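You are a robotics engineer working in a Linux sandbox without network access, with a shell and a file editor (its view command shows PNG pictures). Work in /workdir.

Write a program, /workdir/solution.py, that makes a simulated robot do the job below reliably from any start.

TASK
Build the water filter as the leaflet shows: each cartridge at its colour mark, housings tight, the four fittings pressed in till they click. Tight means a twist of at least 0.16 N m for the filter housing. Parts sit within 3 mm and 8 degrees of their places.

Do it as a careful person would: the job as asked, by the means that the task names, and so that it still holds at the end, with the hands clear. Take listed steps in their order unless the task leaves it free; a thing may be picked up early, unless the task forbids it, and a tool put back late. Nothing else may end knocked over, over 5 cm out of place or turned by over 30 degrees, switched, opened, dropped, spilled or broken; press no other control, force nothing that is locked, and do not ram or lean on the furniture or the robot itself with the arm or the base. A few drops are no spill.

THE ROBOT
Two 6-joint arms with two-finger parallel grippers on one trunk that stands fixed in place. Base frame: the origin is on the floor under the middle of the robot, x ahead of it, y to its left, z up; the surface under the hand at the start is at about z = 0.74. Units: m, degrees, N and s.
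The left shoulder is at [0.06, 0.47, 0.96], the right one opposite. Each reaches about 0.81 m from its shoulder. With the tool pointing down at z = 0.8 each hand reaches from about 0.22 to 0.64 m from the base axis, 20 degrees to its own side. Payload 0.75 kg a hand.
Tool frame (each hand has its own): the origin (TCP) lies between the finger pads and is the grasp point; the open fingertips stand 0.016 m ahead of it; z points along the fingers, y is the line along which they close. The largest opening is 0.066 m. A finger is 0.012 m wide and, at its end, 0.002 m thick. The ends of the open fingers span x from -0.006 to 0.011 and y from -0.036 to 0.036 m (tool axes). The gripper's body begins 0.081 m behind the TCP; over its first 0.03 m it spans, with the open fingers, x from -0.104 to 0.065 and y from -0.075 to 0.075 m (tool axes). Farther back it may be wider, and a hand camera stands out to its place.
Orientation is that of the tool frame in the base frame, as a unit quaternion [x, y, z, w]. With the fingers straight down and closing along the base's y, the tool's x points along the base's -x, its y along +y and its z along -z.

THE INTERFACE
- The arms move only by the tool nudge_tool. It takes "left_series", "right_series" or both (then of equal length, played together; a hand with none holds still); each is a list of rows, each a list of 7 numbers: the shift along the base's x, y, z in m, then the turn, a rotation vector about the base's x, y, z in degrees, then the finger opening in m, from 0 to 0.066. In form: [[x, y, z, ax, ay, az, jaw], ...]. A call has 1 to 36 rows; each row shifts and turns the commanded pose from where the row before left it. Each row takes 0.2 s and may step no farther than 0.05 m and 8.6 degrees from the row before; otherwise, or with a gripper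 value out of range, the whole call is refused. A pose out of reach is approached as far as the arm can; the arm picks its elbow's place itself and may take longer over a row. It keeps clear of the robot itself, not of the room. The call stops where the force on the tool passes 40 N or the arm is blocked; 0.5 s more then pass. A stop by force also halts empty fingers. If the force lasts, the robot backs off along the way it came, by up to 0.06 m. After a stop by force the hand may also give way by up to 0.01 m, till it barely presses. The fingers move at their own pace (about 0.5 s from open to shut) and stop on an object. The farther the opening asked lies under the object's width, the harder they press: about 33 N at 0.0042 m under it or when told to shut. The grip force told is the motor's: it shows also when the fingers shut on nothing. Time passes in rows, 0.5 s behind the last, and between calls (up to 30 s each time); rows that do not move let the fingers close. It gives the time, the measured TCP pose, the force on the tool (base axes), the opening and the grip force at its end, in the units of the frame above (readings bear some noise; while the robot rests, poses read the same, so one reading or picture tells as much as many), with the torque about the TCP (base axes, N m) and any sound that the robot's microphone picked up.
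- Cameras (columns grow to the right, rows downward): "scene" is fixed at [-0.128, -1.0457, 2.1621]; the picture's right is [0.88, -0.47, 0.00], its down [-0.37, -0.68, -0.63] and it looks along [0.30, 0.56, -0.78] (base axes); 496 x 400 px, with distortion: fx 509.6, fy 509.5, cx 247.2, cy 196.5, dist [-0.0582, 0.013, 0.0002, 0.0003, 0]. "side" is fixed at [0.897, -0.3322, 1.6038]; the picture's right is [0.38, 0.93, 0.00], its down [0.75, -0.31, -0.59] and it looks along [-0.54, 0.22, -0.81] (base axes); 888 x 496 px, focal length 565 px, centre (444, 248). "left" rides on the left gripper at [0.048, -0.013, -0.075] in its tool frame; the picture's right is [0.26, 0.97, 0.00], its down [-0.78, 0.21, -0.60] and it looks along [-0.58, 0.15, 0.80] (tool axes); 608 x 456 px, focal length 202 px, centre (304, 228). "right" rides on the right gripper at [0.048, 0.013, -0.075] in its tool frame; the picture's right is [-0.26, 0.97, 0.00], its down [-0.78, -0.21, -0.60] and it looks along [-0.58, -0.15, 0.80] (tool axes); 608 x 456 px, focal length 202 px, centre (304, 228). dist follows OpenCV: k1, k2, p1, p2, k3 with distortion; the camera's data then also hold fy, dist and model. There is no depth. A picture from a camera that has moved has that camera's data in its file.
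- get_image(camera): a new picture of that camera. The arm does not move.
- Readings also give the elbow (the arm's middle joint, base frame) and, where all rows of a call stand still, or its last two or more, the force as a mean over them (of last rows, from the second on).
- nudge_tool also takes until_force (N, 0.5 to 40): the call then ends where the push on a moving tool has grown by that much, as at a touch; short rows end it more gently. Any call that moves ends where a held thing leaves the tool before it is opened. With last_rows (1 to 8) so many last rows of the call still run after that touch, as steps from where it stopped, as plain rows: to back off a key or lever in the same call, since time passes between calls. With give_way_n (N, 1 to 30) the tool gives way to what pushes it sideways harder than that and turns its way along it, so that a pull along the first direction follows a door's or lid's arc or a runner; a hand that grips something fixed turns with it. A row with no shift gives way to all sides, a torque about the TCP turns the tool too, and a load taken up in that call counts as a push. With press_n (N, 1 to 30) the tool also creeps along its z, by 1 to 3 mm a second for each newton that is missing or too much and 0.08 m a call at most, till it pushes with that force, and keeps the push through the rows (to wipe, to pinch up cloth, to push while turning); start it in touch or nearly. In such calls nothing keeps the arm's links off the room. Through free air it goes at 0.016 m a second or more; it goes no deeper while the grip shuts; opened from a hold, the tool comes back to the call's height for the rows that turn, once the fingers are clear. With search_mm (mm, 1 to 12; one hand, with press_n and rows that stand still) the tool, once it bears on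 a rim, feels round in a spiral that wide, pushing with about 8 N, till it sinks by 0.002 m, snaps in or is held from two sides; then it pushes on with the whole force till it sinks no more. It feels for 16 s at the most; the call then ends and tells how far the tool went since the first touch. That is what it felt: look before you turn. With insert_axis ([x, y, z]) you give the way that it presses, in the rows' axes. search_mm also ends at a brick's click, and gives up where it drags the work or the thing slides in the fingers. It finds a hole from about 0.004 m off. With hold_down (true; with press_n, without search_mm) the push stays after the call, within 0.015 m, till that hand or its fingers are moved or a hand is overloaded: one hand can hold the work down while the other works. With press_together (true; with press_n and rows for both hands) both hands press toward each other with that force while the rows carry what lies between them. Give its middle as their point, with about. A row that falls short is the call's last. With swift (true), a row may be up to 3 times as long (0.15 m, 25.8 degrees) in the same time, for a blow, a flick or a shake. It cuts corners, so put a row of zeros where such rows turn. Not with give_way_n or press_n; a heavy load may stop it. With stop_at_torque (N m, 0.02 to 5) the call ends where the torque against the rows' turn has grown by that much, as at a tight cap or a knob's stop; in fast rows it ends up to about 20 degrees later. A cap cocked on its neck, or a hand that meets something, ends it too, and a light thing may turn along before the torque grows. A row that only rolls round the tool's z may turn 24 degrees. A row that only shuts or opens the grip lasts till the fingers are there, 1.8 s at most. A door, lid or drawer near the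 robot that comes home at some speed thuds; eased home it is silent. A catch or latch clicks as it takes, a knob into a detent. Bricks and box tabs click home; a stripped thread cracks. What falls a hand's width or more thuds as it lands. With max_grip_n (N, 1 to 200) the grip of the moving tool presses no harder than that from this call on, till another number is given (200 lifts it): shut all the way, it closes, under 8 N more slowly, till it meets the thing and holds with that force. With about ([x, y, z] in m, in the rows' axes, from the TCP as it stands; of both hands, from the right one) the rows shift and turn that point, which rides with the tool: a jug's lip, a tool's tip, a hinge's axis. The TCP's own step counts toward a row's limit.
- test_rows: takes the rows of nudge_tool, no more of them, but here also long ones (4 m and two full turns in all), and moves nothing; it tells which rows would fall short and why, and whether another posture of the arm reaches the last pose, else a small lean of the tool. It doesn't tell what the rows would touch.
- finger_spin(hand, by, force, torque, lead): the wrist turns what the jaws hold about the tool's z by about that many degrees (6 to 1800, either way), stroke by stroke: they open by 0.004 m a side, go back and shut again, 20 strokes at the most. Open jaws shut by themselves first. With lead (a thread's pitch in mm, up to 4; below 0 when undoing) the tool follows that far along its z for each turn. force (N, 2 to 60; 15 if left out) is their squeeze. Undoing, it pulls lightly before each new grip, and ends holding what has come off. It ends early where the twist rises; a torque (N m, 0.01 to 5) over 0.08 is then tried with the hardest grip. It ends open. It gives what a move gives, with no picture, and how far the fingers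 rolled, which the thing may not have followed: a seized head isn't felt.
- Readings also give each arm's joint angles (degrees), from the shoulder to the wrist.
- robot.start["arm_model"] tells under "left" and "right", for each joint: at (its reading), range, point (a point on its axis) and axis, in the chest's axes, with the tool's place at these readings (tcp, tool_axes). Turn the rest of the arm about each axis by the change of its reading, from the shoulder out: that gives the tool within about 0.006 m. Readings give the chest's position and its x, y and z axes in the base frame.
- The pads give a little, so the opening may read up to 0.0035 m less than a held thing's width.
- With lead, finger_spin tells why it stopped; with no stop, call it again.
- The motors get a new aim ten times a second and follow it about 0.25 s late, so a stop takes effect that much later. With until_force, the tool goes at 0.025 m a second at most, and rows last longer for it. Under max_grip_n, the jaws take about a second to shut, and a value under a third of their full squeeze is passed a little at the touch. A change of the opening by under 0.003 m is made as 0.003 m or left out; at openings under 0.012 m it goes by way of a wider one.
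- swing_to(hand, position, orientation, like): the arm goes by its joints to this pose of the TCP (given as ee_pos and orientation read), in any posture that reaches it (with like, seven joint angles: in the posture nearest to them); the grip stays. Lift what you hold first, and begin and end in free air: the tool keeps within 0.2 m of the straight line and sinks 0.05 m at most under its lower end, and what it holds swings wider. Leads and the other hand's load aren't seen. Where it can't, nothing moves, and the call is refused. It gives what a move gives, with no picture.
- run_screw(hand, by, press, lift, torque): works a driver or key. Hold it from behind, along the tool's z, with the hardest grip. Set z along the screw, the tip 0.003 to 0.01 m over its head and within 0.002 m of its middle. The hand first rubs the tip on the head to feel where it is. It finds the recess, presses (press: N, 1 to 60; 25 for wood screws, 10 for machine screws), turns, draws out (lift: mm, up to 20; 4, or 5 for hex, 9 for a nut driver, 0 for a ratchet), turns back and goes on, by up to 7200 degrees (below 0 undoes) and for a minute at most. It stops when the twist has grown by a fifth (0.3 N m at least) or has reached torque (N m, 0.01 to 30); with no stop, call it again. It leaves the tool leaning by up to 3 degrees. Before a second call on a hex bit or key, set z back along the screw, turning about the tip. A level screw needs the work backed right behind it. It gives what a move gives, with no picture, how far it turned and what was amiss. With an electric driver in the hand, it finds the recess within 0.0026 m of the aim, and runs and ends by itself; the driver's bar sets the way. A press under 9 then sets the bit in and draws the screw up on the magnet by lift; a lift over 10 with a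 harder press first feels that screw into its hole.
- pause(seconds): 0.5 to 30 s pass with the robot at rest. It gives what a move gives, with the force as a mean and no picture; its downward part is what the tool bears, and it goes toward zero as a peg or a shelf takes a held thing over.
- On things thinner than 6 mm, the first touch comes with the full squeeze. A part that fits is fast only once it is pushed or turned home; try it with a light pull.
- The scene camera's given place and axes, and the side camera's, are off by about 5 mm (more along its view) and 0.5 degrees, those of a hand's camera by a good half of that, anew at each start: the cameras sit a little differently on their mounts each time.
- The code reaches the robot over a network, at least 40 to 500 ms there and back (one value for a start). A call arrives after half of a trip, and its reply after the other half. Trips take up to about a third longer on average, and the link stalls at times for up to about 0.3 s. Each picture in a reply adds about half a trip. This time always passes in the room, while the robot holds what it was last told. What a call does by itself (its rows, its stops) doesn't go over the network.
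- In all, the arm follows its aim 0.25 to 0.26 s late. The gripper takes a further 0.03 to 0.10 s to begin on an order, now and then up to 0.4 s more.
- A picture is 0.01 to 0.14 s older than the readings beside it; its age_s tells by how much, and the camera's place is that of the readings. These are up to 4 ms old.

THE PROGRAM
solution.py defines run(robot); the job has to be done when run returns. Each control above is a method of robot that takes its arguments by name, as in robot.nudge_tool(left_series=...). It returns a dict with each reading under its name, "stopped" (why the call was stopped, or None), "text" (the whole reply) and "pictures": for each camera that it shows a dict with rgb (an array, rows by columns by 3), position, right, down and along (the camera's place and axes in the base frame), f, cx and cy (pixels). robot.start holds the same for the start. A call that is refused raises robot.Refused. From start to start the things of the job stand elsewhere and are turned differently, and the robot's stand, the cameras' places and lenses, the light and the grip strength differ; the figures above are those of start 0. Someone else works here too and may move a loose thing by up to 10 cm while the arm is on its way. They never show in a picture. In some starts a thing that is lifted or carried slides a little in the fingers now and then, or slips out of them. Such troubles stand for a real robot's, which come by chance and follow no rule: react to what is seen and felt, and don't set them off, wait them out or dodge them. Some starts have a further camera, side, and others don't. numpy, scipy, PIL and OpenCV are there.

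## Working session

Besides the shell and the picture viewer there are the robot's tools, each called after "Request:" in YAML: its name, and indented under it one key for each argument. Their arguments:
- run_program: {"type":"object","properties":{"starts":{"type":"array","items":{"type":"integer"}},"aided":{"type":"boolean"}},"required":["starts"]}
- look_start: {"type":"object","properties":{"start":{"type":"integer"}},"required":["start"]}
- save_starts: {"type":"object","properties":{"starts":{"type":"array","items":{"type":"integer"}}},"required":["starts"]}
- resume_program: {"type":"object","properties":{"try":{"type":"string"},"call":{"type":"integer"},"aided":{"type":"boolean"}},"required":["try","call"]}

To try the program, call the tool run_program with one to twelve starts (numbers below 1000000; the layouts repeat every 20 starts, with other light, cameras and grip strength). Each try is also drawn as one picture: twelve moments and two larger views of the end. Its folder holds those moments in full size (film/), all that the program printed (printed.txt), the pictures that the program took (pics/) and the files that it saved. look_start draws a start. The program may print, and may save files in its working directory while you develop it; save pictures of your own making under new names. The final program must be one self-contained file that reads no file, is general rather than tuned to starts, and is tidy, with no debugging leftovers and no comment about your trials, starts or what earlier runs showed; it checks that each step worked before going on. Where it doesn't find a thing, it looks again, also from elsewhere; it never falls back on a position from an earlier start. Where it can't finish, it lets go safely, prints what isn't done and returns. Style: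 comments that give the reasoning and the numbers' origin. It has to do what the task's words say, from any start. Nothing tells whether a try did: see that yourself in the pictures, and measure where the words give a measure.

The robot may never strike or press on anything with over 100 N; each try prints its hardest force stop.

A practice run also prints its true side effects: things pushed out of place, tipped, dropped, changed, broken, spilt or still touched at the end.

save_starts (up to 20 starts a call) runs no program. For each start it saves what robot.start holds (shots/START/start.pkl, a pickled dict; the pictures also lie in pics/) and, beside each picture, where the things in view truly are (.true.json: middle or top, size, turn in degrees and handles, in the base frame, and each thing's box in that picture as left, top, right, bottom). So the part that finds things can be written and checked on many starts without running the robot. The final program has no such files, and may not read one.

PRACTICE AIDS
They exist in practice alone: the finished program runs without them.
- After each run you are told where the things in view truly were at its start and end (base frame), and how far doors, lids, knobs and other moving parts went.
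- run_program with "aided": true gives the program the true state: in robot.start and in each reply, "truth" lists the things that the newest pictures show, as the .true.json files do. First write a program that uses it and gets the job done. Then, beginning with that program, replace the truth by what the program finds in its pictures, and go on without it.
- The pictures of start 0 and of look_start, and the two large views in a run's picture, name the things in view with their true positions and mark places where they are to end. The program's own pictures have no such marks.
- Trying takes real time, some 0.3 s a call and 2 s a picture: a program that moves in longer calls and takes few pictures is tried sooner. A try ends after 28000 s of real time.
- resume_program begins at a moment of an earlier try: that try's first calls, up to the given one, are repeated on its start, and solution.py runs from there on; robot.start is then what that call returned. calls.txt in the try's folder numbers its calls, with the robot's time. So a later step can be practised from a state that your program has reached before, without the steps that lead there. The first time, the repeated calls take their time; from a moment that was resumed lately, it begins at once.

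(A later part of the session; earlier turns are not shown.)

Request:
run_program:
  starts: [40,45,49,51,58,59,41,46,47,55,56,57]
  aided: true

```text
start 40: the program ran to its end; ended at 758 s after 273 calls; force stops 0; side effects: none; picture: runs/031_start40/film.png
truly, at the start (base frame, m): housing seal middle [0.321, -0.002, 0.765], turned -90.0 degrees; white sediment cartridge middle [0.425, 0.189, 0.793], turned 14.0 degrees; blue end plug middle [0.3, 0.262, 0.763], turned -130.0 degrees; housing seal middle [0.321, -0.09, 0.765], turned -90.0 degrees; black carbon cartridge middle [0.409, 0.321, 0.793], turned 151.0 degrees; blue end plug middle [0.364, 0.055, 0.763], turned -105.0 degrees; housing seal middle [0.321, -0.178, 0.765], turned -90.0 degrees; orange scale cartridge middle [0.431, 0.128, 0.793], turned -18.0 degrees; blue end plug middle [0.387, 0.249, 0.763], turned 130.0 degrees; filter housing middle [0.504, 0.13, 0.779], turned -89.0 degrees; filter housing middle [0.539, 0.252, 0.779], turned -1.0 degrees; filter housing middle [0.469, -0.311, 0.779], turned 57.0 degrees; chrome spout middle [0.511, -0.43, 0.822], turned -90.0 degrees; black handwheel middle [0.386, -0.117, 0.761], turned -110.0 degrees; inlet elbow middle [0.326, -0.454, 0.759], turned 94.0 degrees; flow meter middle [0.367, -0.317, 0.769], turned 68.0 degrees
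truly, at the end (base frame, m): housing seal middle [0.509, 0.026, 0.787], turned 21.0 degrees; white sediment cartridge middle [0.509, 0.026, 0.829], turned 28.0 degrees; blue end plug middle [0.3, 0.262, 0.763], turned -130.0 degrees; housing seal middle [0.511, -0.148, 0.787], turned -118.0 degrees; black carbon cartridge middle [0.51, -0.061, 0.829], turned 54.0 degrees; blue end plug middle [0.51, -0.061, 0.871], turned -123.0 degrees; housing seal middle [0.51, -0.061, 0.787], turned -112.0 degrees; orange scale cartridge middle [0.431, 0.128, 0.793], turned -18.0 degrees; blue end plug middle [0.51, 0.026, 0.871], turned 85.0 degrees; filter housing middle [0.504, 0.131, 0.779], turned -89.0 degrees; filter housing middle [0.509, 0.026, 0.84], turned 160.0 degrees; filter housing middle [0.51, -0.061, 0.84], turned 162.0 degrees; chrome spout middle [0.511, -0.43, 0.822], turned -89.0 degrees; black handwheel middle [0.386, -0.117, 0.761], turned -110.0 degrees; inlet elbow middle [0.326, -0.453, 0.759], turned 93.0 degrees; flow meter middle [0.367, -0.317, 0.769], turned 68.0 degrees

start 45: the program ran to its end; ended at 708 s after 262 calls; force stops 0; side effects: filter housing2 is still touched; picture: runs/031_start45/film.png
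truly, at the start (base frame, m): housing seal middle [0.321, 0.098, 0.765], turned -90.0 degrees; white sediment cartridge middle [0.376, 0.313, 0.793], turned 51.0 degrees; blue end plug middle [0.444, 0.231, 0.763], turned 15.0 degrees; housing seal middle [0.321, 0.01, 0.765], turned -90.0 degrees; black carbon cartridge middle [0.424, 0.411, 0.793], turned -153.0 degrees; blue end plug middle [0.308, 0.247, 0.763], turned -36.0 degrees; housing seal middle [0.321, -0.078, 0.765], turned -90.0 degrees; orange scale cartridge middle [0.381, 0.182, 0.793], turned 178.0 degrees; blue end plug middle [0.333, 0.176, 0.763], turned -105.0 degrees; filter housing middle [0.511, 0.235, 0.8], turned -90.0 degrees; filter housing middle [0.505, 0.321, 0.779], turned 30.0 degrees; filter housing middle [0.558, -0.207, 0.777], turned 50.0 degrees; chrome spout middle [0.511, -0.33, 0.822], turned -90.0 degrees; black handwheel middle [0.466, -0.192, 0.761], turned 129.0 degrees; inlet elbow middle [0.466, -0.273, 0.759], turned -89.0 degrees; flow meter middle [0.368, -0.179, 0.769], turned 7.0 degrees
truly, at the end (base frame, m): housing seal middle [0.504, 0.127, 0.787], turned -134.0 degrees; white sediment cartridge middle [0.503, 0.127, 0.829], turned 46.0 degrees; blue end plug middle [0.507, -0.047, 0.871], turned -61.0 degrees; housing seal middle [0.321, 0.01, 0.765], turned -90.0 degrees; black carbon cartridge middle [0.424, 0.411, 0.793], turned -153.0 degrees; blue end plug middle [0.503, 0.127, 0.871], turned 56.0 degrees; housing seal middle [0.508, -0.047, 0.787], turned -143.0 degrees; orange scale cartridge middle [0.507, -0.047, 0.829], turned 136.0 degrees; blue end plug middle [0.333, 0.176, 0.763], turned -105.0 degrees; filter housing middle [0.503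, 0.127, 0.84], turned -61.0 degrees; filter housing middle [0.505, 0.321, 0.779], turned 30.0 degrees; filter housing middle [0.508, -0.047, 0.84], turned -119.0 degrees; chrome spout middle [0.512, -0.33, 0.822], turned -89.0 degrees; black handwheel middle [0.466, -0.192, 0.761], turned 129.0 degrees; inlet elbow middle [0.466, -0.273, 0.759], turned -87.0 degrees; flow meter middle [0.368, -0.179, 0.769], turned 7.0 degrees

start 49: the program ran to its end; ended at 744 s after 295 calls; force stops 0; side effects: none; picture: runs/031_start49/film.png
truly, at the start (base frame, m): housing seal middle [0.421, 0.148, 0.765], turned -90.0 degrees; white sediment cartridge middle [0.508, 0.349, 0.793], turned -90.0 degrees; blue end plug middle [0.641, 0.349, 0.763], turned -93.0 degrees; housing seal middle [0.421, 0.06, 0.765], turned -90.0 degrees; black carbon cartridge middle [0.488, 0.457, 0.793], turned 22.0 degrees; blue end plug middle [0.419, 0.34, 0.763], turned 66.0 degrees; housing seal middle [0.421, -0.028, 0.765], turned -90.0 degrees; orange scale cartridge middle [0.527, 0.294, 0.793], turned 105.0 degrees; blue end plug middle [0.394, 0.392, 0.763], turned -20.0 degrees; filter housing middle [0.611, 0.285, 0.8], turned -90.0 degrees; filter housing middle [0.579, 0.421, 0.779], turned 76.0 degrees; filter housing middle [0.562, -0.257, 0.779], turned 0.0 degrees; chrome spout middle [0.611, -0.28, 0.822], turned -90.0 degrees; black handwheel middle [0.664, -0.186, 0.761], turned -142.0 degrees; inlet elbow middle [0.5, 0.148, 0.759], turned -67.0 degrees; flow meter middle [0.58, -0.188, 0.769], turned 80.0 degrees
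truly, at the end (base frame, m): housing seal middle [0.61, -0.002, 0.787], turned -136.0 degrees; white sediment cartridge middle [0.508, 0.349, 0.793], turned -90.0 degrees; blue end plug middle [0.641, 0.349, 0.763], turned -93.0 degrees; housing seal middle [0.61, 0.085, 0.787], turned -102.0 degrees; black carbon cartridge middle [0.488, 0.457, 0.793], turned 21.0 degrees; blue end plug middle [0.419, 0.34, 0.763], turned 66.0 degrees; housing seal middle [0.611, 0.172, 0.787], turned -58.0 degrees; orange scale cartridge middle [0.609, -0.001, 0.829], turned -133.0 degrees; blue end plug middle [0.609, -0.002, 0.871], turned -18.0 degrees; filter housing middle [0.609, -0.002, 0.84], turned -164.0 degrees; filter housing middle [0.579, 0.421, 0.779], turned 76.0 degrees; filter housing middle [0.562, -0.257, 0.779], turned 0.0 degrees; chrome spout middle [0.612, -0.28, 0.822], turned -89.0 degrees; black handwheel middle [0.664, -0.186, 0.761], turned -142.0 degrees; inlet elbow middle [0.5, 0.148, 0.759], turned -67.0 degrees; flow meter middle [0.58, -0.188, 0.769], turned 80.0 degrees

start 51: the program ran to its end; ended at 708 s after 269 calls; force stops 0; side effects: filter housing1 is still touched; picture: runs/031_start51/film.png
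truly, at the start (base frame, m): housing seal middle [0.421, 0.048, 0.765], turned -90.0 degrees; white sediment cartridge middle [0.547, 0.268, 0.793], turned 172.0 degrees; blue end plug middle [0.499, 0.075, 0.763], turned 106.0 degrees; housing seal middle [0.421, -0.04, 0.765], turned -90.0 degrees; black carbon cartridge middle [0.526, 0.368, 0.793], turned -79.0 degrees; blue end plug middle [0.504, 0.185, 0.763], turned 175.0 degrees; housing seal middle [0.421, -0.128, 0.765], turned -90.0 degrees; orange scale cartridge middle [0.443, 0.124, 0.793], turned -133.0 degrees; blue end plug middle [0.549, 0.185, 0.763], turned 90.0 degrees; filter housing middle [0.64, 0.205, 0.779], turned 31.0 degrees; filter housing middle [0.611, 0.285, 0.8], turned -90.0 degrees; filter housing middle [0.666, -0.31, 0.777], turned -144.0 degrees; chrome spout middle [0.611, -0.38, 0.822], turned -90.0 degrees; black handwheel middle [0.513, -0.305, 0.761], turned -105.0 degrees; inlet elbow middle [0.414, -0.363, 0.759], turned 90.0 degrees; flow meter middle [0.383, -0.191, 0.769], turned -129.0 degrees
truly, at the end (base frame, m): housing seal middle [0.421, 0.049, 0.765], turned -90.0 degrees; white sediment cartridge middle [0.547, 0.269, 0.793], turned 172.0 degrees; blue end plug middle [0.604, -0.009, 0.871], turned 105.0 degrees; housing seal middle [0.421, -0.039, 0.765], turned -90.0 degrees; black carbon cartridge middle [0.604, -0.009, 0.829], turned -91.0 degrees; blue end plug middle [0.504, 0.186, 0.763], turned 175.0 degrees; housing seal middle [0.604, -0.008, 0.787], turned -30.0 degrees; orange scale cartridge middle [0.443, 0.125, 0.793], turned -133.0 degrees; blue end plug middle [0.549, 0.186, 0.763], turned 90.0 degrees; filter housing middle [0.64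, 0.206, 0.779], turned 31.0 degrees; filter housing middle [0.605, -0.009, 0.842], turned 50.0 degrees; filter housing middle [0.666, -0.31, 0.777], turned -144.0 degrees; chrome spout middle [0.612, -0.379, 0.822], turned -88.0 degrees; black handwheel middle [0.513, -0.304, 0.761], turned -105.0 degrees; inlet elbow middle [0.413, -0.362, 0.759], turned 88.0 degrees; flow meter middle [0.383, -0.19, 0.769], turned -129.0 degrees

start 58: the program ran to its end; ended at 564 s after 193 calls; force stops 0; side effects: none; picture: runs/031_start58/film.png
truly, at the start (base frame, m): housing seal middle [0.421, 0.048, 0.765], turned -90.0 degrees; white sediment cartridge middle [0.508, 0.249, 0.793], turned -90.0 degrees; blue end plug middle [0.444, 0.257, 0.763], turned -35.0 degrees; housing seal middle [0.421, -0.04, 0.765], turned -90.0 degrees; black carbon cartridge middle [0.433, 0.355, 0.793], turned 163.0 degrees; blue end plug middle [0.652, 0.295, 0.763], turned -29.0 degrees; housing seal middle [0.421, -0.128, 0.765], turned -90.0 degrees; orange scale cartridge middle [0.49, 0.164, 0.793], turned 168.0 degrees; blue end plug middle [0.391, 0.215, 0.763], turned -122.0 degrees; filter housing middle [0.645, 0.182, 0.778], turned 63.0 degrees; filter housing middle [0.593, 0.289, 0.779], turned 34.0 degrees; filter housing middle [0.607, -0.27, 0.779], turned 15.0 degrees; chrome spout middle [0.611, -0.38, 0.822], turned -90.0 degrees; black handwheel middle [0.507, -0.408, 0.761], turned 32.0 degrees; inlet elbow middle [0.492, 0.051, 0.759], turned 137.0 degrees; flow meter middle [0.667, -0.342, 0.769], turned -164.0 degrees
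truly, at the end (base frame, m): housing seal middle [0.605, 0.08, 0.787], turned -92.0 degrees; white sediment cartridge middle [0.604, 0.081, 0.829], turned -32.0 degrees; blue end plug middle [0.444, 0.257, 0.763], turned -35.0 degrees; housing seal middle [0.609, -0.093, 0.787], turned -41.0 degrees; black carbon cartridge middle [0.432, 0.355, 0.793], turned 164.0 degrees; blue end plug middle [0.652, 0.295, 0.763], turned -29.0 degrees; housing seal middle [0.606, -0.006, 0.787], turned -113.0 degrees; orange scale cartridge middle [0.49, 0.164, 0.793], turned 169.0 degrees; blue end plug middle [0.604, 0.08, 0.871], turned -167.0 degrees; filter housing middle [0.645, 0.182, 0.778], turned 63.0 degrees; filter housing middle [0.604, 0.081, 0.84], turned 143.0 degrees; filter housing middle [0.607, -0.269, 0.779], turned 15.0 degrees; chrome spout middle [0.611, -0.38, 0.822], turned -90.0 degrees; black handwheel middle [0.507, -0.408, 0.761], turned 33.0 degrees; inlet elbow middle [0.491, 0.051, 0.759], turned 137.0 degrees; flow meter middle [0.667, -0.342, 0.769], turned -164.0 degrees

start 59: the program ran to its end; ended at 576 s after 202 calls; force stops 0; side effects: none; picture: runs/031_start59/film.png
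truly, at the start (base frame, m): housing seal middle [0.421, 0.048, 0.765], turned -90.0 degrees; white sediment cartridge middle [0.5, 0.26, 0.793], turned -10.0 degrees; blue end plug middle [0.385, 0.173, 0.763], turned 0.0 degrees; housing seal middle [0.421, -0.04, 0.765], turned -90.0 degrees; black carbon cartridge middle [0.406, 0.369, 0.793], turned -15.0 degrees; blue end plug middle [0.442, 0.192, 0.763], turned 33.0 degrees; housing seal middle [0.421, -0.128, 0.765], turned -90.0 degrees; orange scale cartridge middle [0.531, 0.202, 0.793], turned -11.0 degrees; blue end plug middle [0.394, 0.266, 0.763], turned -111.0 degrees; filter housing middle [0.646, 0.217, 0.778], turned 67.0 degrees; filter housing middle [0.611, 0.285, 0.8], turned -90.0 degrees; filter housing middle [0.611, -0.265, 0.8], turned -90.0 degrees; chrome spout middle [0.611, -0.38, 0.822], turned -90.0 degrees; black handwheel middle [0.487, -0.132, 0.761], turned -6.0 degrees; inlet elbow middle [0.451, -0.369, 0.759], turned -172.0 degrees; flow meter middle [0.522, -0.315, 0.769], turned 113.0 degrees
truly, at the end (base frame, m): housing seal middle [0.611, 0.075, 0.787], turned -103.0 degrees; white sediment cartridge middle [0.5, 0.26, 0.793], turned -10.0 degrees; blue end plug middle [0.611, -0.099, 0.871], turned -45.0 degrees; housing seal middle [0.611, -0.098, 0.787], turned -96.0 degrees; black carbon cartridge middle [0.406, 0.369, 0.793], turned -15.0 degrees; blue end plug middle [0.442, 0.192, 0.763], turned 34.0 degrees; housing seal middle [0.611, -0.012, 0.787], turned -45.0 degrees; orange scale cartridge middle [0.611, -0.099, 0.829], turned -48.0 degrees; blue end plug middle [0.394, 0.266, 0.763], turned -111.0 degrees; filter housing middle [0.647, 0.218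, 0.777], turned 69.0 degrees; filter housing middle [0.611, 0.285, 0.8], turned -90.0 degrees; filter housing middle [0.611, -0.099, 0.84], turned -59.0 degrees; chrome spout middle [0.611, -0.38, 0.822], turned -90.0 degrees; black handwheel middle [0.487, -0.132, 0.761], turned -6.0 degrees; inlet elbow middle [0.451, -0.368, 0.759], turned -172.0 degrees; flow meter middle [0.522, -0.315, 0.769], turned 113.0 degrees

start 41: the program ran to its end; ended at 776 s after 332 calls; force stops 0; side effects: none; picture: runs/031_start41/film.png
truly, at the start (base frame, m): housing seal middle [0.321, 0.198, 0.765], turned -90.0 degrees; white sediment cartridge middle [0.408, 0.399, 0.793], turned -90.0 degrees; blue end plug middle [0.328, 0.259, 0.763], turned -14.0 degrees; housing seal middle [0.321, 0.11, 0.765], turned -90.0 degrees; black carbon cartridge middle [0.408, 0.473, 0.793], turned -90.0 degrees; blue end plug middle [0.628, 0.369, 0.752], turned 168.0 degrees; housing seal middle [0.321, 0.022, 0.765], turned -90.0 degrees; orange scale cartridge middle [0.392, 0.289, 0.793], turned 79.0 degrees; blue end plug middle [0.452, 0.308, 0.763], turned -161.0 degrees; filter housing middle [0.511, 0.335, 0.8], turned -90.0 degrees; filter housing middle [0.556, 0.437, 0.777], turned -98.0 degrees; filter housing middle [0.627, -0.297, 0.768], turned 124.0 degrees; chrome spout middle [0.511, -0.23, 0.822], turned -90.0 degrees; black handwheel middle [0.399, 0.024, 0.761], turned -86.0 degrees; inlet elbow middle [0.349, -0.156, 0.759], turned 124.0 degrees; flow meter middle [0.564, -0.094, 0.769], turned -60.0 degrees
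truly, at the end (base frame, m): housing seal middle [0.504, 0.138, 0.787], turned 60.0 degrees; white sediment cartridge middle [0.408, 0.398, 0.793], turned -90.0 degrees; blue end plug middle [0.327, 0.259, 0.763], turned -15.0 degrees; housing seal middle [0.508, 0.225, 0.787], turned -57.0 degrees; black carbon cartridge middle [0.408, 0.472, 0.793], turned -90.0 degrees; blue end plug middle [0.628, 0.369, 0.752], turned 168.0 degrees; housing seal middle [0.5, 0.052, 0.787], turned -92.0 degrees; orange scale cartridge middle [0.391, 0.288, 0.793], turned 79.0 degrees; blue end plug middle [0.451, 0.307, 0.763], turned -162.0 degrees; filter housing middle [0.51, 0.334, 0.8], turned -90.0 degrees; filter housing middle [0.556, 0.436, 0.777], turned -98.0 degrees; filter housing middle [0.627, -0.297, 0.768], turned 124.0 degrees; chrome spout middle [0.513, -0.053, 0.856], turned -88.0 degrees; black handwheel middle [0.45, -0.02, 0.801], turned -83.0 degrees; inlet elbow middle [0.438, 0.185, 0.804], turned -93.0 degrees; flow meter middle [0.443, 0.097, 0.801], turned -93.0 degrees

start 46: the program ran to its end; ended at 518 s after 203 calls; force stops 0; side effects: none; picture: runs/031_start46/film.png
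truly, at the start (base frame, m): housing seal middle [0.371, 0.148, 0.765], turned -90.0 degrees; white sediment cartridge middle [0.52, 0.377, 0.793], turned -94.0 degrees; blue end plug middle [0.412, 0.367, 0.763], turned -79.0 degrees; housing seal middle [0.371, 0.06, 0.765], turned -90.0 degrees; black carbon cartridge middle [0.469, 0.449, 0.793], turned -96.0 degrees; blue end plug middle [0.466, 0.33, 0.763], turned -108.0 degrees; housing seal middle [0.371, -0.028, 0.765], turned -90.0 degrees; orange scale cartridge middle [0.437, 0.262, 0.793], turned 158.0 degrees; blue end plug middle [0.337, 0.397, 0.763], turned -8.0 degrees; filter housing middle [0.584, 0.296, 0.779], turned -2.0 degrees; filter housing middle [0.612, 0.391, 0.778], turned 76.0 degrees; filter housing middle [0.561, -0.165, 0.8], turned -90.0 degrees; chrome spout middle [0.561, -0.28, 0.822], turned -90.0 degrees; black handwheel middle [0.318, -0.231, 0.755], turned 27.0 degrees; inlet elbow middle [0.503, -0.183, 0.759], turned 71.0 degrees; flow meter middle [0.405, -0.306, 0.769], turned 162.0 degrees
truly, at the end (base frame, m): housing seal middle [0.56, 0.088, 0.787], turned -146.0 degrees; white sediment cartridge middle [0.52, 0.377, 0.793], turned -94.0 degrees; blue end plug middle [0.412, 0.367, 0.763], turned -79.0 degrees; housing seal middle [0.56, 0.175, 0.787], turned 140.0 degrees; black carbon cartridge middle [0.469, 0.449, 0.793], turned -96.0 degrees; blue end plug middle [0.466, 0.33, 0.763], turned -108.0 degrees; housing seal middle [0.56, 0.001, 0.787], turned -81.0 degrees; orange scale cartridge middle [0.437, 0.262, 0.793], turned 158.0 degrees; blue end plug middle [0.337, 0.397, 0.763], turned -8.0 degrees; filter housing middle [0.584, 0.296,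 0.779], turned -2.0 degrees; filter housing middle [0.612, 0.391, 0.778], turned 76.0 degrees; filter housing middle [0.561, -0.165, 0.8], turned -90.0 degrees; chrome spout middle [0.574, -0.102, 0.856], turned -90.0 degrees; black handwheel middle [0.512, -0.072, 0.801], turned -175.0 degrees; inlet elbow middle [0.492, 0.132, 0.804], turned -90.0 degrees; flow meter middle [0.5, 0.044, 0.801], turned -90.0 degrees

start 47: the program ran to its end; ended at 611 s after 253 calls; force stops 0; side effects: none; picture: runs/031_start47/film.png
truly, at the start (base frame, m): housing seal middle [0.321, 0.198, 0.765], turned -90.0 degrees; white sediment cartridge middle [0.408, 0.399, 0.793], turned -90.0 degrees; blue end plug middle [0.583, 0.327, 0.752], turned 172.0 degrees; housing seal middle [0.321, 0.11, 0.765], turned -90.0 degrees; black carbon cartridge middle [0.304, 0.468, 0.793], turned 36.0 degrees; blue end plug middle [0.348, 0.391, 0.763], turned -52.0 degrees; housing seal middle [0.321, 0.022, 0.765], turned -90.0 degrees; orange scale cartridge middle [0.408, 0.325, 0.793], turned -90.0 degrees; blue end plug middle [0.645, 0.385, 0.752], turned -83.0 degrees; filter housing middle [0.511, 0.335, 0.8], turned -90.0 degrees; filter housing middle [0.511, 0.435, 0.8], turned -90.0 degrees; filter housing middle [0.472, -0.124, 0.779], turned 38.0 degrees; chrome spout middle [0.511, -0.23, 0.822], turned -90.0 degrees; black handwheel middle [0.348, -0.269, 0.761], turned 15.0 degrees; inlet elbow middle [0.546, -0.193, 0.759], turned 1.0 degrees; flow meter middle [0.374, -0.215, 0.769], turned 96.0 degrees
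truly, at the end (base frame, m): housing seal middle [0.509, 0.137, 0.787], turned 106.0 degrees; white sediment cartridge middle [0.408, 0.399, 0.793], turned -90.0 degrees; blue end plug middle [0.583, 0.327, 0.752], turned 172.0 degrees; housing seal middle [0.509, 0.224, 0.787], turned -64.0 degrees; black carbon cartridge middle [0.304, 0.468, 0.793], turned 36.0 degrees; blue end plug middle [0.348, 0.391, 0.763], turned -52.0 degrees; housing seal middle [0.509, 0.05, 0.787], turned 44.0 degrees; orange scale cartridge middle [0.407, 0.325, 0.793], turned -90.0 degrees; blue end plug middle [0.645, 0.385, 0.752], turned -83.0 degrees; filter housing middle [0.51, 0.334, 0.8], turned -90.0 degrees; filter housing middle [0.511, 0.434, 0.8], turned -90.0 degrees; filter housing middle [0.47, -0.124, 0.779], turned 38.0 degrees; chrome spout middle [0.523, -0.053, 0.856], turned -88.0 degrees; black handwheel middle [0.46, -0.023, 0.801], turned 162.0 degrees; inlet elbow middle [0.44, 0.181, 0.804], turned -90.0 degrees; flow meter middle [0.449, 0.093, 0.801], turned -93.0 degrees

start 55: the program ran to its end; ended at 616 s after 260 calls; force stops 0; side effects: none; picture: runs/031_start55/film.png
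truly, at the start (base frame, m): housing seal middle [0.371, 0.198, 0.765], turned -90.0 degrees; white sediment cartridge middle [0.428, 0.419, 0.793], turned -1.0 degrees; blue end plug middle [0.392, 0.33, 0.763], turned 9.0 degrees; housing seal middle [0.371, 0.11, 0.765], turned -90.0 degrees; black carbon cartridge middle [0.439, 0.51, 0.793], turned 51.0 degrees; blue end plug middle [0.308, 0.346, 0.753], turned -93.0 degrees; housing seal middle [0.371, 0.022, 0.765], turned -90.0 degrees; orange scale cartridge middle [0.458, 0.325, 0.793], turned -90.0 degrees; blue end plug middle [0.343, 0.414, 0.763], turned -164.0 degrees; filter housing middle [0.628, 0.354, 0.776], turned 35.0 degrees; filter housing middle [0.592, 0.453, 0.778], turned 20.0 degrees; filter housing middle [0.476, -0.132, 0.779], turned 71.0 degrees; chrome spout middle [0.561, -0.23, 0.822], turned -90.0 degrees; black handwheel middle [0.434, -0.214, 0.761], turned 162.0 degrees; inlet elbow middle [0.509, -0.251, 0.759], turned -177.0 degrees; flow meter middle [0.609, -0.218, 0.769], turned -42.0 degrees
truly, at the end (base frame, m): housing seal middle [0.559, 0.138, 0.787], turned -126.0 degrees; white sediment cartridge middle [0.428, 0.419, 0.793], turned -1.0 degrees; blue end plug middle [0.391, 0.33, 0.763], turned 8.0 degrees; housing seal middle [0.559, 0.225, 0.787], turned 135.0 degrees; black carbon cartridge middle [0.439, 0.51, 0.793], turned 51.0 degrees; blue end plug middle [0.308, 0.346, 0.753], turned -93.0 degrees; housing seal middle [0.559, 0.05, 0.787], turned -23.0 degrees; orange scale cartridge middle [0.457, 0.325, 0.793], turned -90.0 degrees; blue end plug middle [0.343, 0.414, 0.763], turned -164.0 degrees; filter housing middle [0.629, 0.354, 0.776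], turned 36.0 degrees; filter housing middle [0.592, 0.453, 0.778], turned 20.0 degrees; filter housing middle [0.474, -0.133, 0.779], turned 71.0 degrees; chrome spout middle [0.574, -0.053, 0.856], turned -87.0 degrees; black handwheel middle [0.511, -0.022, 0.801], turned 84.0 degrees; inlet elbow middle [0.49, 0.182, 0.804], turned -89.0 degrees; flow meter middle [0.499, 0.094, 0.801], turned -92.0 degrees

start 56: the program ran to its end; ended at 794 s after 398 calls; force stops 0; side effects: none; picture: runs/031_start56/film.png
truly, at the start (base frame, m): housing seal middle [0.371, 0.148, 0.765], turned -90.0 degrees; white sediment cartridge middle [0.476, 0.332, 0.793], turned -179.0 degrees; blue end plug middle [0.43, 0.188, 0.763], turned -31.0 degrees; housing seal middle [0.371, 0.06, 0.765], turned -90.0 degrees; black carbon cartridge middle [0.402, 0.467, 0.793], turned -108.0 degrees; blue end plug middle [0.636, 0.297, 0.751], turned -167.0 degrees; housing seal middle [0.371, -0.028, 0.765], turned -90.0 degrees; orange scale cartridge middle [0.39, 0.286, 0.793], turned 170.0 degrees; blue end plug middle [0.385, 0.368, 0.763], turned -146.0 degrees; filter housing middle [0.561, 0.285, 0.8], turned -90.0 degrees; filter housing middle [0.537, 0.392, 0.779], turned -37.0 degrees; filter housing middle [0.526, -0.224, 0.779], turned -13.0 degrees; chrome spout middle [0.561, -0.28, 0.822], turned -90.0 degrees; black handwheel middle [0.444, 0.048, 0.761], turned -33.0 degrees; inlet elbow middle [0.376, -0.228, 0.759], turned 11.0 degrees; flow meter middle [0.683, -0.211, 0.758], turned -171.0 degrees
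truly, at the end (base frame, m): housing seal middle [0.56, 0.088, 0.787], turned -134.0 degrees; white sediment cartridge middle [0.476, 0.332, 0.793], turned -179.0 degrees; blue end plug middle [0.43, 0.188, 0.763], turned -31.0 degrees; housing seal middle [0.56, 0.175, 0.787], turned -111.0 degrees; black carbon cartridge middle [0.402, 0.467, 0.793], turned -108.0 degrees; blue end plug middle [0.636, 0.297, 0.751], turned -167.0 degrees; housing seal middle [0.371, -0.028, 0.765], turned -90.0 degrees; orange scale cartridge middle [0.39, 0.286, 0.793], turned 170.0 degrees; blue end plug middle [0.385, 0.368, 0.763], turned -146.0 degrees; filter housing middle [0.561, 0.285, 0.8], turned -90.0 degrees; filter housing middle [0.537, 0.392, 0.779], turned -37.0 degrees; filter housing middle [0.526, -0.224, 0.779], turned -13.0 degrees; chrome spout middle [0.575, -0.103, 0.856], turned -88.0 degrees; black handwheel middle [0.512, -0.072, 0.801], turned -64.0 degrees; inlet elbow middle [0.491, 0.132, 0.804], turned -90.0 degrees; flow meter middle [0.5, 0.044, 0.801], turned -91.0 degrees

start 57: the program ran to its end; ended at 1040 s after 376 calls; force stops 0; side effects: none; picture: runs/031_start57/film.png
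truly, at the start (base frame, m): housing seal middle [0.421, 0.198, 0.765], turned -90.0 degrees; white sediment cartridge middle [0.502, 0.384, 0.793], turned 144.0 degrees; blue end plug middle [0.359, 0.361, 0.753], turned -87.0 degrees; housing seal middle [0.421, 0.11, 0.765], turned -90.0 degrees; black carbon cartridge middle [0.453, 0.592, 0.758], turned 3.0 degrees; blue end plug middle [0.387, 0.258, 0.763], turned 102.0 degrees; housing seal middle [0.421, 0.022, 0.765], turned -90.0 degrees; orange scale cartridge middle [0.475, 0.283, 0.793], turned 139.0 degrees; blue end plug middle [0.508, 0.444, 0.763], turned 114.0 degrees; filter housing middle [0.611, 0.335, 0.8], turned -90.0 degrees; filter housing middle [0.588, 0.429, 0.779], turned -40.0 degrees; filter housing middle [0.529, -0.152, 0.779], turned 43.0 degrees; chrome spout middle [0.611, -0.23, 0.822], turned -90.0 degrees; black handwheel middle [0.501, -0.262, 0.761], turned -94.0 degrees; inlet elbow middle [0.675, -0.2, 0.755], turned 18.0 degrees; flow meter middle [0.679, -0.157, 0.758], turned 84.0 degrees
truly, at the end (base frame, m): housing seal middle [0.421, 0.198, 0.765], turned -90.0 degrees; white sediment cartridge middle [0.502, 0.384, 0.793], turned 144.0 degrees; blue end plug middle [0.359, 0.361, 0.753], turned -87.0 degrees; housing seal middle [0.421, 0.11, 0.765], turned -90.0 degrees; black carbon cartridge middle [0.453, 0.592, 0.758], turned 3.0 degrees; blue end plug middle [0.387, 0.258, 0.763], turned 102.0 degrees; housing seal middle [0.421, 0.022, 0.765], turned -90.0 degrees; orange scale cartridge middle [0.475, 0.283, 0.793], turned 139.0 degrees; blue end plug middle [0.508, 0.444, 0.763], turned 114.0 degrees; filter housing middle [0.611, 0.335, 0.8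], turned -90.0 degrees; filter housing middle [0.588, 0.429, 0.779], turned -40.0 degrees; filter housing middle [0.528, -0.152, 0.779], turned 43.0 degrees; chrome spout middle [0.67, -0.012, 0.778], turned -69.0 degrees; black handwheel middle [0.501, -0.262, 0.761], turned -94.0 degrees; inlet elbow middle [0.677, -0.201, 0.756], turned 6.0 degrees; flow meter middle [0.55, 0.094, 0.801], turned -91.0 degrees
```

```bash
cd /workdir; for k in 40 45 49 51 58 59 41 46 47 55 56 57; do echo "== $k: $(grep -h 'DONE\|FAILED\|TROUBLE\|LATE\|END\|ABORT\|TAMP' runs/031_start$k/log.txt | cut -d' ' -f3- | sed 's/DONE //; s/ in /:/; s/TAMP.*/TAMP/' | cut -c1-70 | tr '\n' ';')"; done
```

```text
== 40:   TAMP;sea0:73;bla3:44;plu6:36;hou9:173;sea1:62;whi4:33;plu7:25;hou10:181;  TAMP;LATE;END cpu 68 wall 2305;
== 45: sea1:67;whi4:35;plu7:27;hou10:159;sea2:39;ora5:40;plu8:34;LATE;END cpu 62 wall 2305;
== 49:   TAMP;sea2:82;TROUBLE the orange cartridge slipped out of the fingers;ora5:88;plu8:40;hou11:369;sea0:39;sea1:34;END cpu 68 wall 2186;
== 51: sea0:51;bla3:53;plu6:41;TROUBLE the housing does not go in;LATE;END cpu 75 wall 2321;
== 58: sea1:69;sea0:42;sea2:51;whi4:46;plu7:29;hou10:228;END cpu 64 wall 1804;
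== 59: sea0:68;sea1:47;sea2:48;ora5:75;plu8:31;hou11:206;END cpu 64 wall 1701;
== 41: elb12:69;met13:88;spo14:47;han15:25;  TAMP;sea0:48;  TAMP;sea1:43;  TAMP;  TAMP;TROUBLE the seal does not sit right;TROUBLE the seal does not sit right;TROUBLE the seal does not sit right;  TAMP;TROUBLE the seal does not sit right;sea2:321;END cpu 94 wall 2138;
== 46: elb12:108;met13:43;spo14:52;han15:40;sea0:48;  TAMP;  TAMP;sea1:71;sea2:49;END cpu 70 wall 1441;
== 47: TROUBLE no room to grasp the elbow;elb12:156;met13:60;spo14:43;han15:56;  TAMP;sea0:58;  TAMP;sea1:46;sea2:50;END cpu 69 wall 1676;
== 55: elb12:125;TROUBLE no room to grasp the meter;met13:140;spo14:41;han15:40;sea0:47;sea1:38;sea2:48;END cpu 77 wall 1677;
== 56: elb12:78;TROUBLE the meter does not go in;TROUBLE the meter does not go in;TROUBLE the meter does not go in;met13:420;spo14:43;han15:31;  TAMP;sea0:46;  TAMP;sea1:46;LATE;END cpu 81 wall 2300;
== 57: TROUBLE no room to grasp the elbow;TROUBLE no room to bring the elbow to its place;TROUBLE no room to grasp the elbow;TROUBLE no room to bring the elbow to its place;TROUBLE no room to grasp the elbow;TROUBLE no room to bring the elbow to its place;TROUBLE no room to grasp the elbow;TROUBLE no room to bring the elbow to its place;TROUBLE no room to grasp the elbow;TROUBLE no room to bring the elbow to its place;FAILED elb12 no room to bring the elbow to its place;TROUBLE no room to grasp the meter;TROUBLE the spout does not go in;met13:248;TROUBLE the spout is not to be found;TROUBLE the spout is not to be found;TROUBLE the spout is not to be found;TROUBLE the spout is not to be found;LATE;END cpu 240 wall 2307;
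```

```bash
cd /workdir && cat > dev/f.sh <<'E'
#!/bin/bash
# f.sh RUN START FROM TO
grep -v 'LOW\|CHECKP' /workdir/runs/$1_start$2/log.txt | awk -v a=$3 -v b=$4 '{n=substr($1,2)+0} n>=a && n<=b' | cut -d' ' -f1,3- | sed 's/  */ /g' | cut -c1-${5:-130}
E
chmod +x dev/f.sh; grep -n 'STEP' runs/031_start41/log.txt | cut -c1-70; dev/f.sh 031 41 150 340 | grep -v route
```

```text
4:#44 t126 STEP elb12 [27.7 -266.7 11.0] tilt 94 wall 438
30:#75 t196 STEP met13 [243.1 -204.2 18.1] tilt 0 wall 613
59:#114 t284 STEP spo14 [190.2 -338.9 70.8] tilt 4 wall 814
79:#139 t331 STEP han15 [78.3 -86.4 10.2] tilt 0 wall 940
95:#154 t356 STEP sea0 [-0.1 87.9 14.2] tilt 0 wall 1010
112:#174 t405 STEP sea1 [0.1 -0.4 14.0] tilt 0 wall 1154
129:#194 t447 STEP sea2 [-0.0 -88.1 14.0] tilt 0 wall 1295
148:#224 t510 STEP sea2 [189.5 -59.9 49.0] tilt 16 wall 1459
169:#251 t580 STEP sea2 [189.6 -61.5 47.8] tilt 19 wall 1695
192:#275 t648 STEP sea2 [189.4 -59.3 47.6] tilt 29 wall 1863
224:#315 t736 STEP sea2 [181.5 -59.2 50.3] tilt 16 wall 2042
#150 inhand 0.51/0.52 at [139.3 -133.6 45.4] moved [-0.3 -0.3 0.0] T-B[0.2 0.2 -0.4] t0/0 w28.6
#151 push 5 err [0.0 -0.3 1.7 0.1 0.1 -0.1] T-B[-0.2 0.0 -0.7] t1/0 Fz8.8 
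#152 push 12 err [0.3 -0.0 1.4 0.0 -0.1 -0.1] T-B[-0.5 -0.2 -0.4] t1/0 Fz17.3 
#153 sent r {'may_stop': True} {'heard': 'snap'}
#153 push 18 err [0.3 -0.2 0.6 0.0 0.2 -0.1] T-B[-0.5 -0.1 -0.6] t0/0 Fz21.3 
#154 let go
#154 DONE han15 in 25
#154 STEP sea0 [-0.1 87.9 14.2] tilt 0 wall 1010
#157 confirm True 0.72 moved [-0.1 0.4 -0.2] T-B[-0.3 -0.7 -0.1] t0/0
#159 hold w2.7 lean 30 T-B[0.1 -1.3 -0.1] t1/0
#161 inhand 0.55/0.59 at [1.0 85.3 39.5] moved [0.7 -1.0 -0.6] T-B[-0.6 -0.8 0.5] t1/0 w2.7
#163 inhand 0.53/0.57 at [189.2 24.0 72.5] moved [0.1 -1.2 0.8] T-B[0.3 -0.7 -0.5] t0/3 w2.7
#165 inhand 0.55/0.59 at [192.7 25.8 68.6] moved [0.0 0.0 -0.4] T-B[-0.5 -1.1 -0.4] t19/18 w2.7
#166 push 0 err [-0.4 0.2 -0.7 -0.1 0.1 0.1] T-B[0.0 -0.8 0.1] t19/18 Fz1.5 tip 13.1
#167 push 2.5 err [-1.1 -0.2 -2.8 0.3 -0.1 -0.0] T-B[0.6 -1.2 0.2] t17/18 Fz-1.2 tip 7.1
#168 push 2 err [-0.0 0.0 2.3 0.2 0.2 -0.2] T-B[-0.2 -0.6 -0.4] t6/0 Fz1.9 tip 2.7
#169 let go
#170 TAMP q0.19 [-0.2 -0.2 -0.0 0.0 0.0 0.0] T-B[-0.9 -0.6 0.6] t0/0
#173 tamped 4 T-B[0.1 -0.6 0.6] t0/0
#174 check q0.46 [0.3 0.5 1.4 4.0 1.1 -135.5] T-B[-0.4 -1.2 -0.8] t0/3 slip [-0.5 -0.3 -0.1]
#174 DONE sea0 in 48
#174 STEP sea1 [0.1 -0.4 14.0] tilt 0 wall 1154
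#176 confirm True 0.62 moved [-0.1 0.5 0.0] T-B[-1.5 -0.5 0.0] t0/0
#178 hold w3.4 lean 15 T-B[-0.7 -0.6 1.0] t2/0
#180 inhand 0.59/0.61 at [0.5 -0.2 38.7] moved [0.6 -0.1 0.8] T-B[-1.2 -0.4 0.3] t2/2 w3.4
#182 inhand 0.56/0.60 at [190.4 118.3 71.0] moved [-0.5 -0.2 -0.4] T-B[-0.0 -0.7 -0.0] t1/1 w3.4
#185 inhand 0.59/0.63 at [189.8 111.6 68.8] moved [-0.8 -0.3 0.2] T-B[-0.8 -0.9 0.3] t19/17 w3.4
#186 push 0 err [-1.8 1.4 -2.9 0.3 0.6 0.3] T-B[0.2 -1.3 0.5] t20/18 Fz0.8 tip 10.6
#187 push 2.5 err [-0.4 -0.6 -1.4 0.1 -0.1 -0.1] T-B[-0.2 -2.0 -0.2] t18/18 Fz-1.3 tip 8.2
#188 push 2 err [-0.2 -0.9 2.4 -0.2 0.1 -0.1] T-B[0.0 -0.9 -0.7] t2/0 Fz1.8 tip 2.6
#189 let go
#190 TAMP q0.21 [-0.5 -0.1 -0.0 0.0 0.1 -0.0] T-B[-0.0 -1.6 0.6] t0/0
#193 tamped 4 T-B[-0.0 -1.6 0.6] t0/0
#194 check q0.48 [-0.0 -0.4 -0.0 -0.0 0.0 1.7] T-B[-0.3 -1.4 0.6] t0/0 slip [-1.1 -0.3 -0.3]
#194 DONE sea1 in 43
#194 STEP sea2 [-0.0 -88.1 14.0] tilt 0 wall 1295
#196 confirm True 0.69 moved [-0.3 0.3 -0.1] T-B[-1.2 -0.7 0.1] t0/0
#198 hold w3.4 lean 30 T-B[-0.3 -1.0 0.1] t1/0
#200 inhand 0.61/0.64 at [1.0 -88.5 36.9] moved [0.9 0.2 0.8] T-B[-1.5 -1.2 0.1] t1/4 w3.4
#202 inhand 0.57/0.61 at [189.4 -61.8 71.9] moved [-0.6 -0.9 -0.4] T-B[0.0 -0.7 0.1] t3/1 w3.4
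#204 inhand 0.57/0.63 at [191.7 -60.4 67.4] moved [0.2 0.3 -0.2] T-B[-0.5 -1.2 -0.2] t18/18 w3.4
#206 push 0 err [-1.2 1.3 -2.4 0.2 0.2 -0.1] T-B[-0.4 -1.0 -0.0] t19/18 Fz1.7 tip 11.3
#207 push 2.5 err [-1.6 0.3 -4.0 0.4 0.4 -0.4] T-B[0.1 -1.6 0.6] t17/18 Fz-1.1 tip 5.8
#208 push 2 err [-1.0 -0.6 2.2 -0.3 0.0 -0.1] T-B[-0.5 -0.4 0.4] t5/0 Fz1.9 tip 2.8
#209 let go
#210 TAMP q0.80 [-0.4 1.0 14.0 10.1 4.9 -127.9] T-B[-0.4 -1.8 1.7] t17/9
#213 tamped 4 T-B[0.6 -1.8 0.7] t16/9
#214 TAMP q0.87 [-0.1 0.7 14.0 10.3 4.6 -131.8] T-B[0.1 -1.6 0.6] t16/9
#217 tamped 10 T-B[0.1 -0.6 0.6] t16/9
#222 hunted seal q0.71 [189.5 -59.9 49.0] T-B[-1.0 -0.6 1.0] t16/16
#222 TROUBLE the seal does not sit right
#222 recover
#224 STEP sea2 [189.5 -59.9 49.0] tilt 16 wall 1459
#226 confirm True 0.55 moved [-0.4 -0.4 -0.4] T-B[-0.6 -0.1 1.4] t16/17
#229 hold w6.1 lean 41 T-B[-1.5 -0.2 1.4] t16/17
#232 inhand 0.51/0.63 at [188.6 -60.6 72.3] moved [0.0 0.4 -0.8] T-B[-1.2 -0.7 -1.1] t15/15 w2.9
#235 inhand 0.47/0.58 at [188.4 -59.7 70.0] moved [-0.2 -0.0 0.2] T-B[-1.0 -0.7 0.0] t4/1 w2.9
#237 inhand 0.45/0.55 at [186.5 -55.7 66.3] moved [-0.8 0.2 0.1] T-B[0.1 -0.9 -0.2] t15/17 w2.9
#241 push 0 err [1.0 0.2 2.1 0.0 -0.3 0.0] T-B[-0.6 -1.0 1.3] t13/18 Fz2.7 tip 15.9
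#242 push 2.5 err [-0.2 1.5 -1.4 0.4 -0.0 -0.1] T-B[-0.1 0.6 4.7] t3/18 Fz5.1 tip 8.3
#243 push 2 err [0.7 -1.3 3.7 -0.3 -0.3 -0.2] T-B[-0.3 -1.1 3.1] t10/0 Fz4.5 tip 4.2
#244 let go
#249 hunted seal q0.50 [189.6 -61.5 47.8] T-B[0.9 -3.0 3.2] t33/19
#249 TROUBLE the seal does not sit right
#249 recover
#251 STEP sea2 [189.6 -61.5 47.8] tilt 19 wall 1695
#253 confirm True 0.41 moved [-0.5 -2.0 0.2] T-B[1.3 -1.0 3.0] t33/20
#256 hold w4.4 lean 35 T-B[-0.3 -2.4 10.0] t4/20
#258 hold w4.4 lean 35 T-B[-2.2 0.4 0.8] t4/5
#258 inhand 0.19/0.54 at [190.4 -65.7 81.2] moved [0.9 -2.8 8.4] T-B[-2.2 0.4 0.8] t4/5 w4.4
#262 inhand 0.49/0.59 at [187.1 -60.0 66.3] moved [0.6 -0.4 -1.6] T-B[0.4 -0.7 0.7] t1/3 w4.2
#264 inhand 0.50/0.57 at [185.3 -58.0 67.1] moved [0.1 -0.1 -0.3] T-B[0.3 -0.9 1.1] t18/19 w4.2
#265 push 0 err [1.0 0.1 2.8 -0.2 -0.2 0.2] T-B[-0.2 -0.5 2.7] t14/18 Fz4.5 tip 13.3
#266 push 2.5 err [-0.0 0.9 -0.7 0.2 0.1 0.3] T-B[-1.8 0.1 5.1] t5/18 Fz3.4 tip 5.8
#267 push 2 err [0.3 1.3 -1.7 0.1 -0.1 -0.0] T-B[0.7 -1.9 5.4] t12/0 Fz2.2 tip -4.8
#268 let go
#273 hunted seal q0.30 [189.4 -59.3 47.6] T-B[0.1 -1.1 4.4] t36/29
#273 TROUBLE the seal does not sit right
#273 recover
#275 STEP sea2 [189.4 -59.3 47.6] tilt 29 wall 1863
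#277 confirm False 0.00 moved [0.0 0.0 0.0] T-B[0.1 -1.1 4.4] t36/29
#279 hold w3.8 lean 25 T-B[0.4 -0.1 4.4] t36/29
#281 hold w3.8 lean 25 T-B[-3.3 -0.4 0.2] t36/35
#281 inhand 0.12/0.45 at [190.5 -58.8 74.5] moved [4.2 0.5 3.8] T-B[-3.3 -0.4 0.2] t36/35 w3.8
#283 inhand 0.45/0.49 at [50.8 -219.7 31.5] moved [0.2 -0.1 -1.8] T-B[-4.4 0.2 0.5] t2/1 w3.8
#284 push 1 err [-0.4 2.5 -3.2 0.3 0.4 -0.1] T-B[-3.7 -0.2 0.2] t2/1 Fz3.2 tip -51.1
#285 let go
#287 confirm True 0.60 moved [-2.6 1.2 -0.5] T-B[-2.6 1.1 0.5] t0/1
#291 hold w3.6 lean 31 T-B[-1.3 -0.8 0.5] t1/1
#293 inhand 0.50/0.49 at [51.8 -218.3 27.4] moved [1.2 -1.8 0.8] T-B[-2.4 0.7 0.6] t1/2 w3.6
#295 inhand 0.38/0.46 at [185.7 -54.6 67.2] moved [-0.6 2.2 -3.0] T-B[-2.2 -0.5 -1.2] t5/4 w2.3
#297 inhand 0.33/0.40 at [183.6 -61.6 68.8] moved [0.0 -0.5 0.4] T-B[-2.1 -0.1 -2.6] t16/19 w2.5
#301 push 0 err [0.2 -0.8 0.9 0.3 -0.2 -0.4] T-B[-1.6 -0.5 -2.4] t16/18 Fz1.6 tip 14.2
#302 push 2.5 err [-1.3 -0.3 -2.0 0.2 0.0 -0.2] T-B[-2.0 -1.6 0.5] t13/18 Fz3.8 tip 7.4
#303 push 2 err [-1.3 -1.2 2.7 0.1 -0.1 -0.2] T-B[-3.1 0.6 -3.9] t15/0 Fz4.5 tip 2.5
#304 let go
#305 TAMP q0.72 [-0.3 -0.6 15.0 7.0 13.9 -42.0] T-B[-3.4 -0.1 1.8] t15/15
#308 tamped 4 T-B[-3.4 -0.1 0.8] t15/15
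#313 hunted seal q0.68 [181.5 -59.2 50.3] T-B[-1.1 -1.2 0.7] t15/16
#313 TROUBLE the seal does not sit right
#313 recover
#315 STEP sea2 [181.5 -59.2 50.3] tilt 16 wall 2042
#317 confirm True 0.67 moved [0.2 -0.0 -0.1] T-B[-1.3 -1.2 0.8] t15/16
#320 hold w3.2 lean 45 T-B[-3.3 -1.3 0.8] t13/16
#322 inhand 0.50/0.55 at [181.4 -57.6 74.8] moved [-1.9 -0.9 0.9] T-B[-0.9 -1.0 0.3] t13/13 w3.2
#324 inhand 0.51/0.55 at [181.4 -59.5 70.4] moved [0.1 0.1 -0.2] T-B[-1.0 -0.9 -0.4] t2/0 w3.2
#326 inhand 0.54/0.60 at [181.1 -63.1 69.5] moved [-0.7 -0.4 0.4] T-B[-0.4 -1.3 -0.3] t18/17 w3.2
#327 push 0 err [-0.3 0.4 0.2 -0.2 0.1 0.0] T-B[-0.3 -0.5 0.1] t18/18 Fz1.2 tip 14.5
#328 push 2.5 err [0.2 1.3 -3.3 0.2 0.4 0.3] T-B[-0.8 -1.5 0.8] t17/18 Fz2.5 tip 7.0
#329 push 2 err [0.4 0.5 2.5 0.1 -0.0 -0.1] T-B[-0.3 -0.8 -1.8] t4/0 Fz0.9 tip 3.3
#330 let go
#331 check q0.52 [-1.5 1.3 2.0 3.5 4.8 44.8] T-B[-0.7 -0.5 -1.4] t0/6 slip [-5.8 1.6 -2.0]
#331 DONE sea2 in 321
#332 END cpu 94 wall 2138
```

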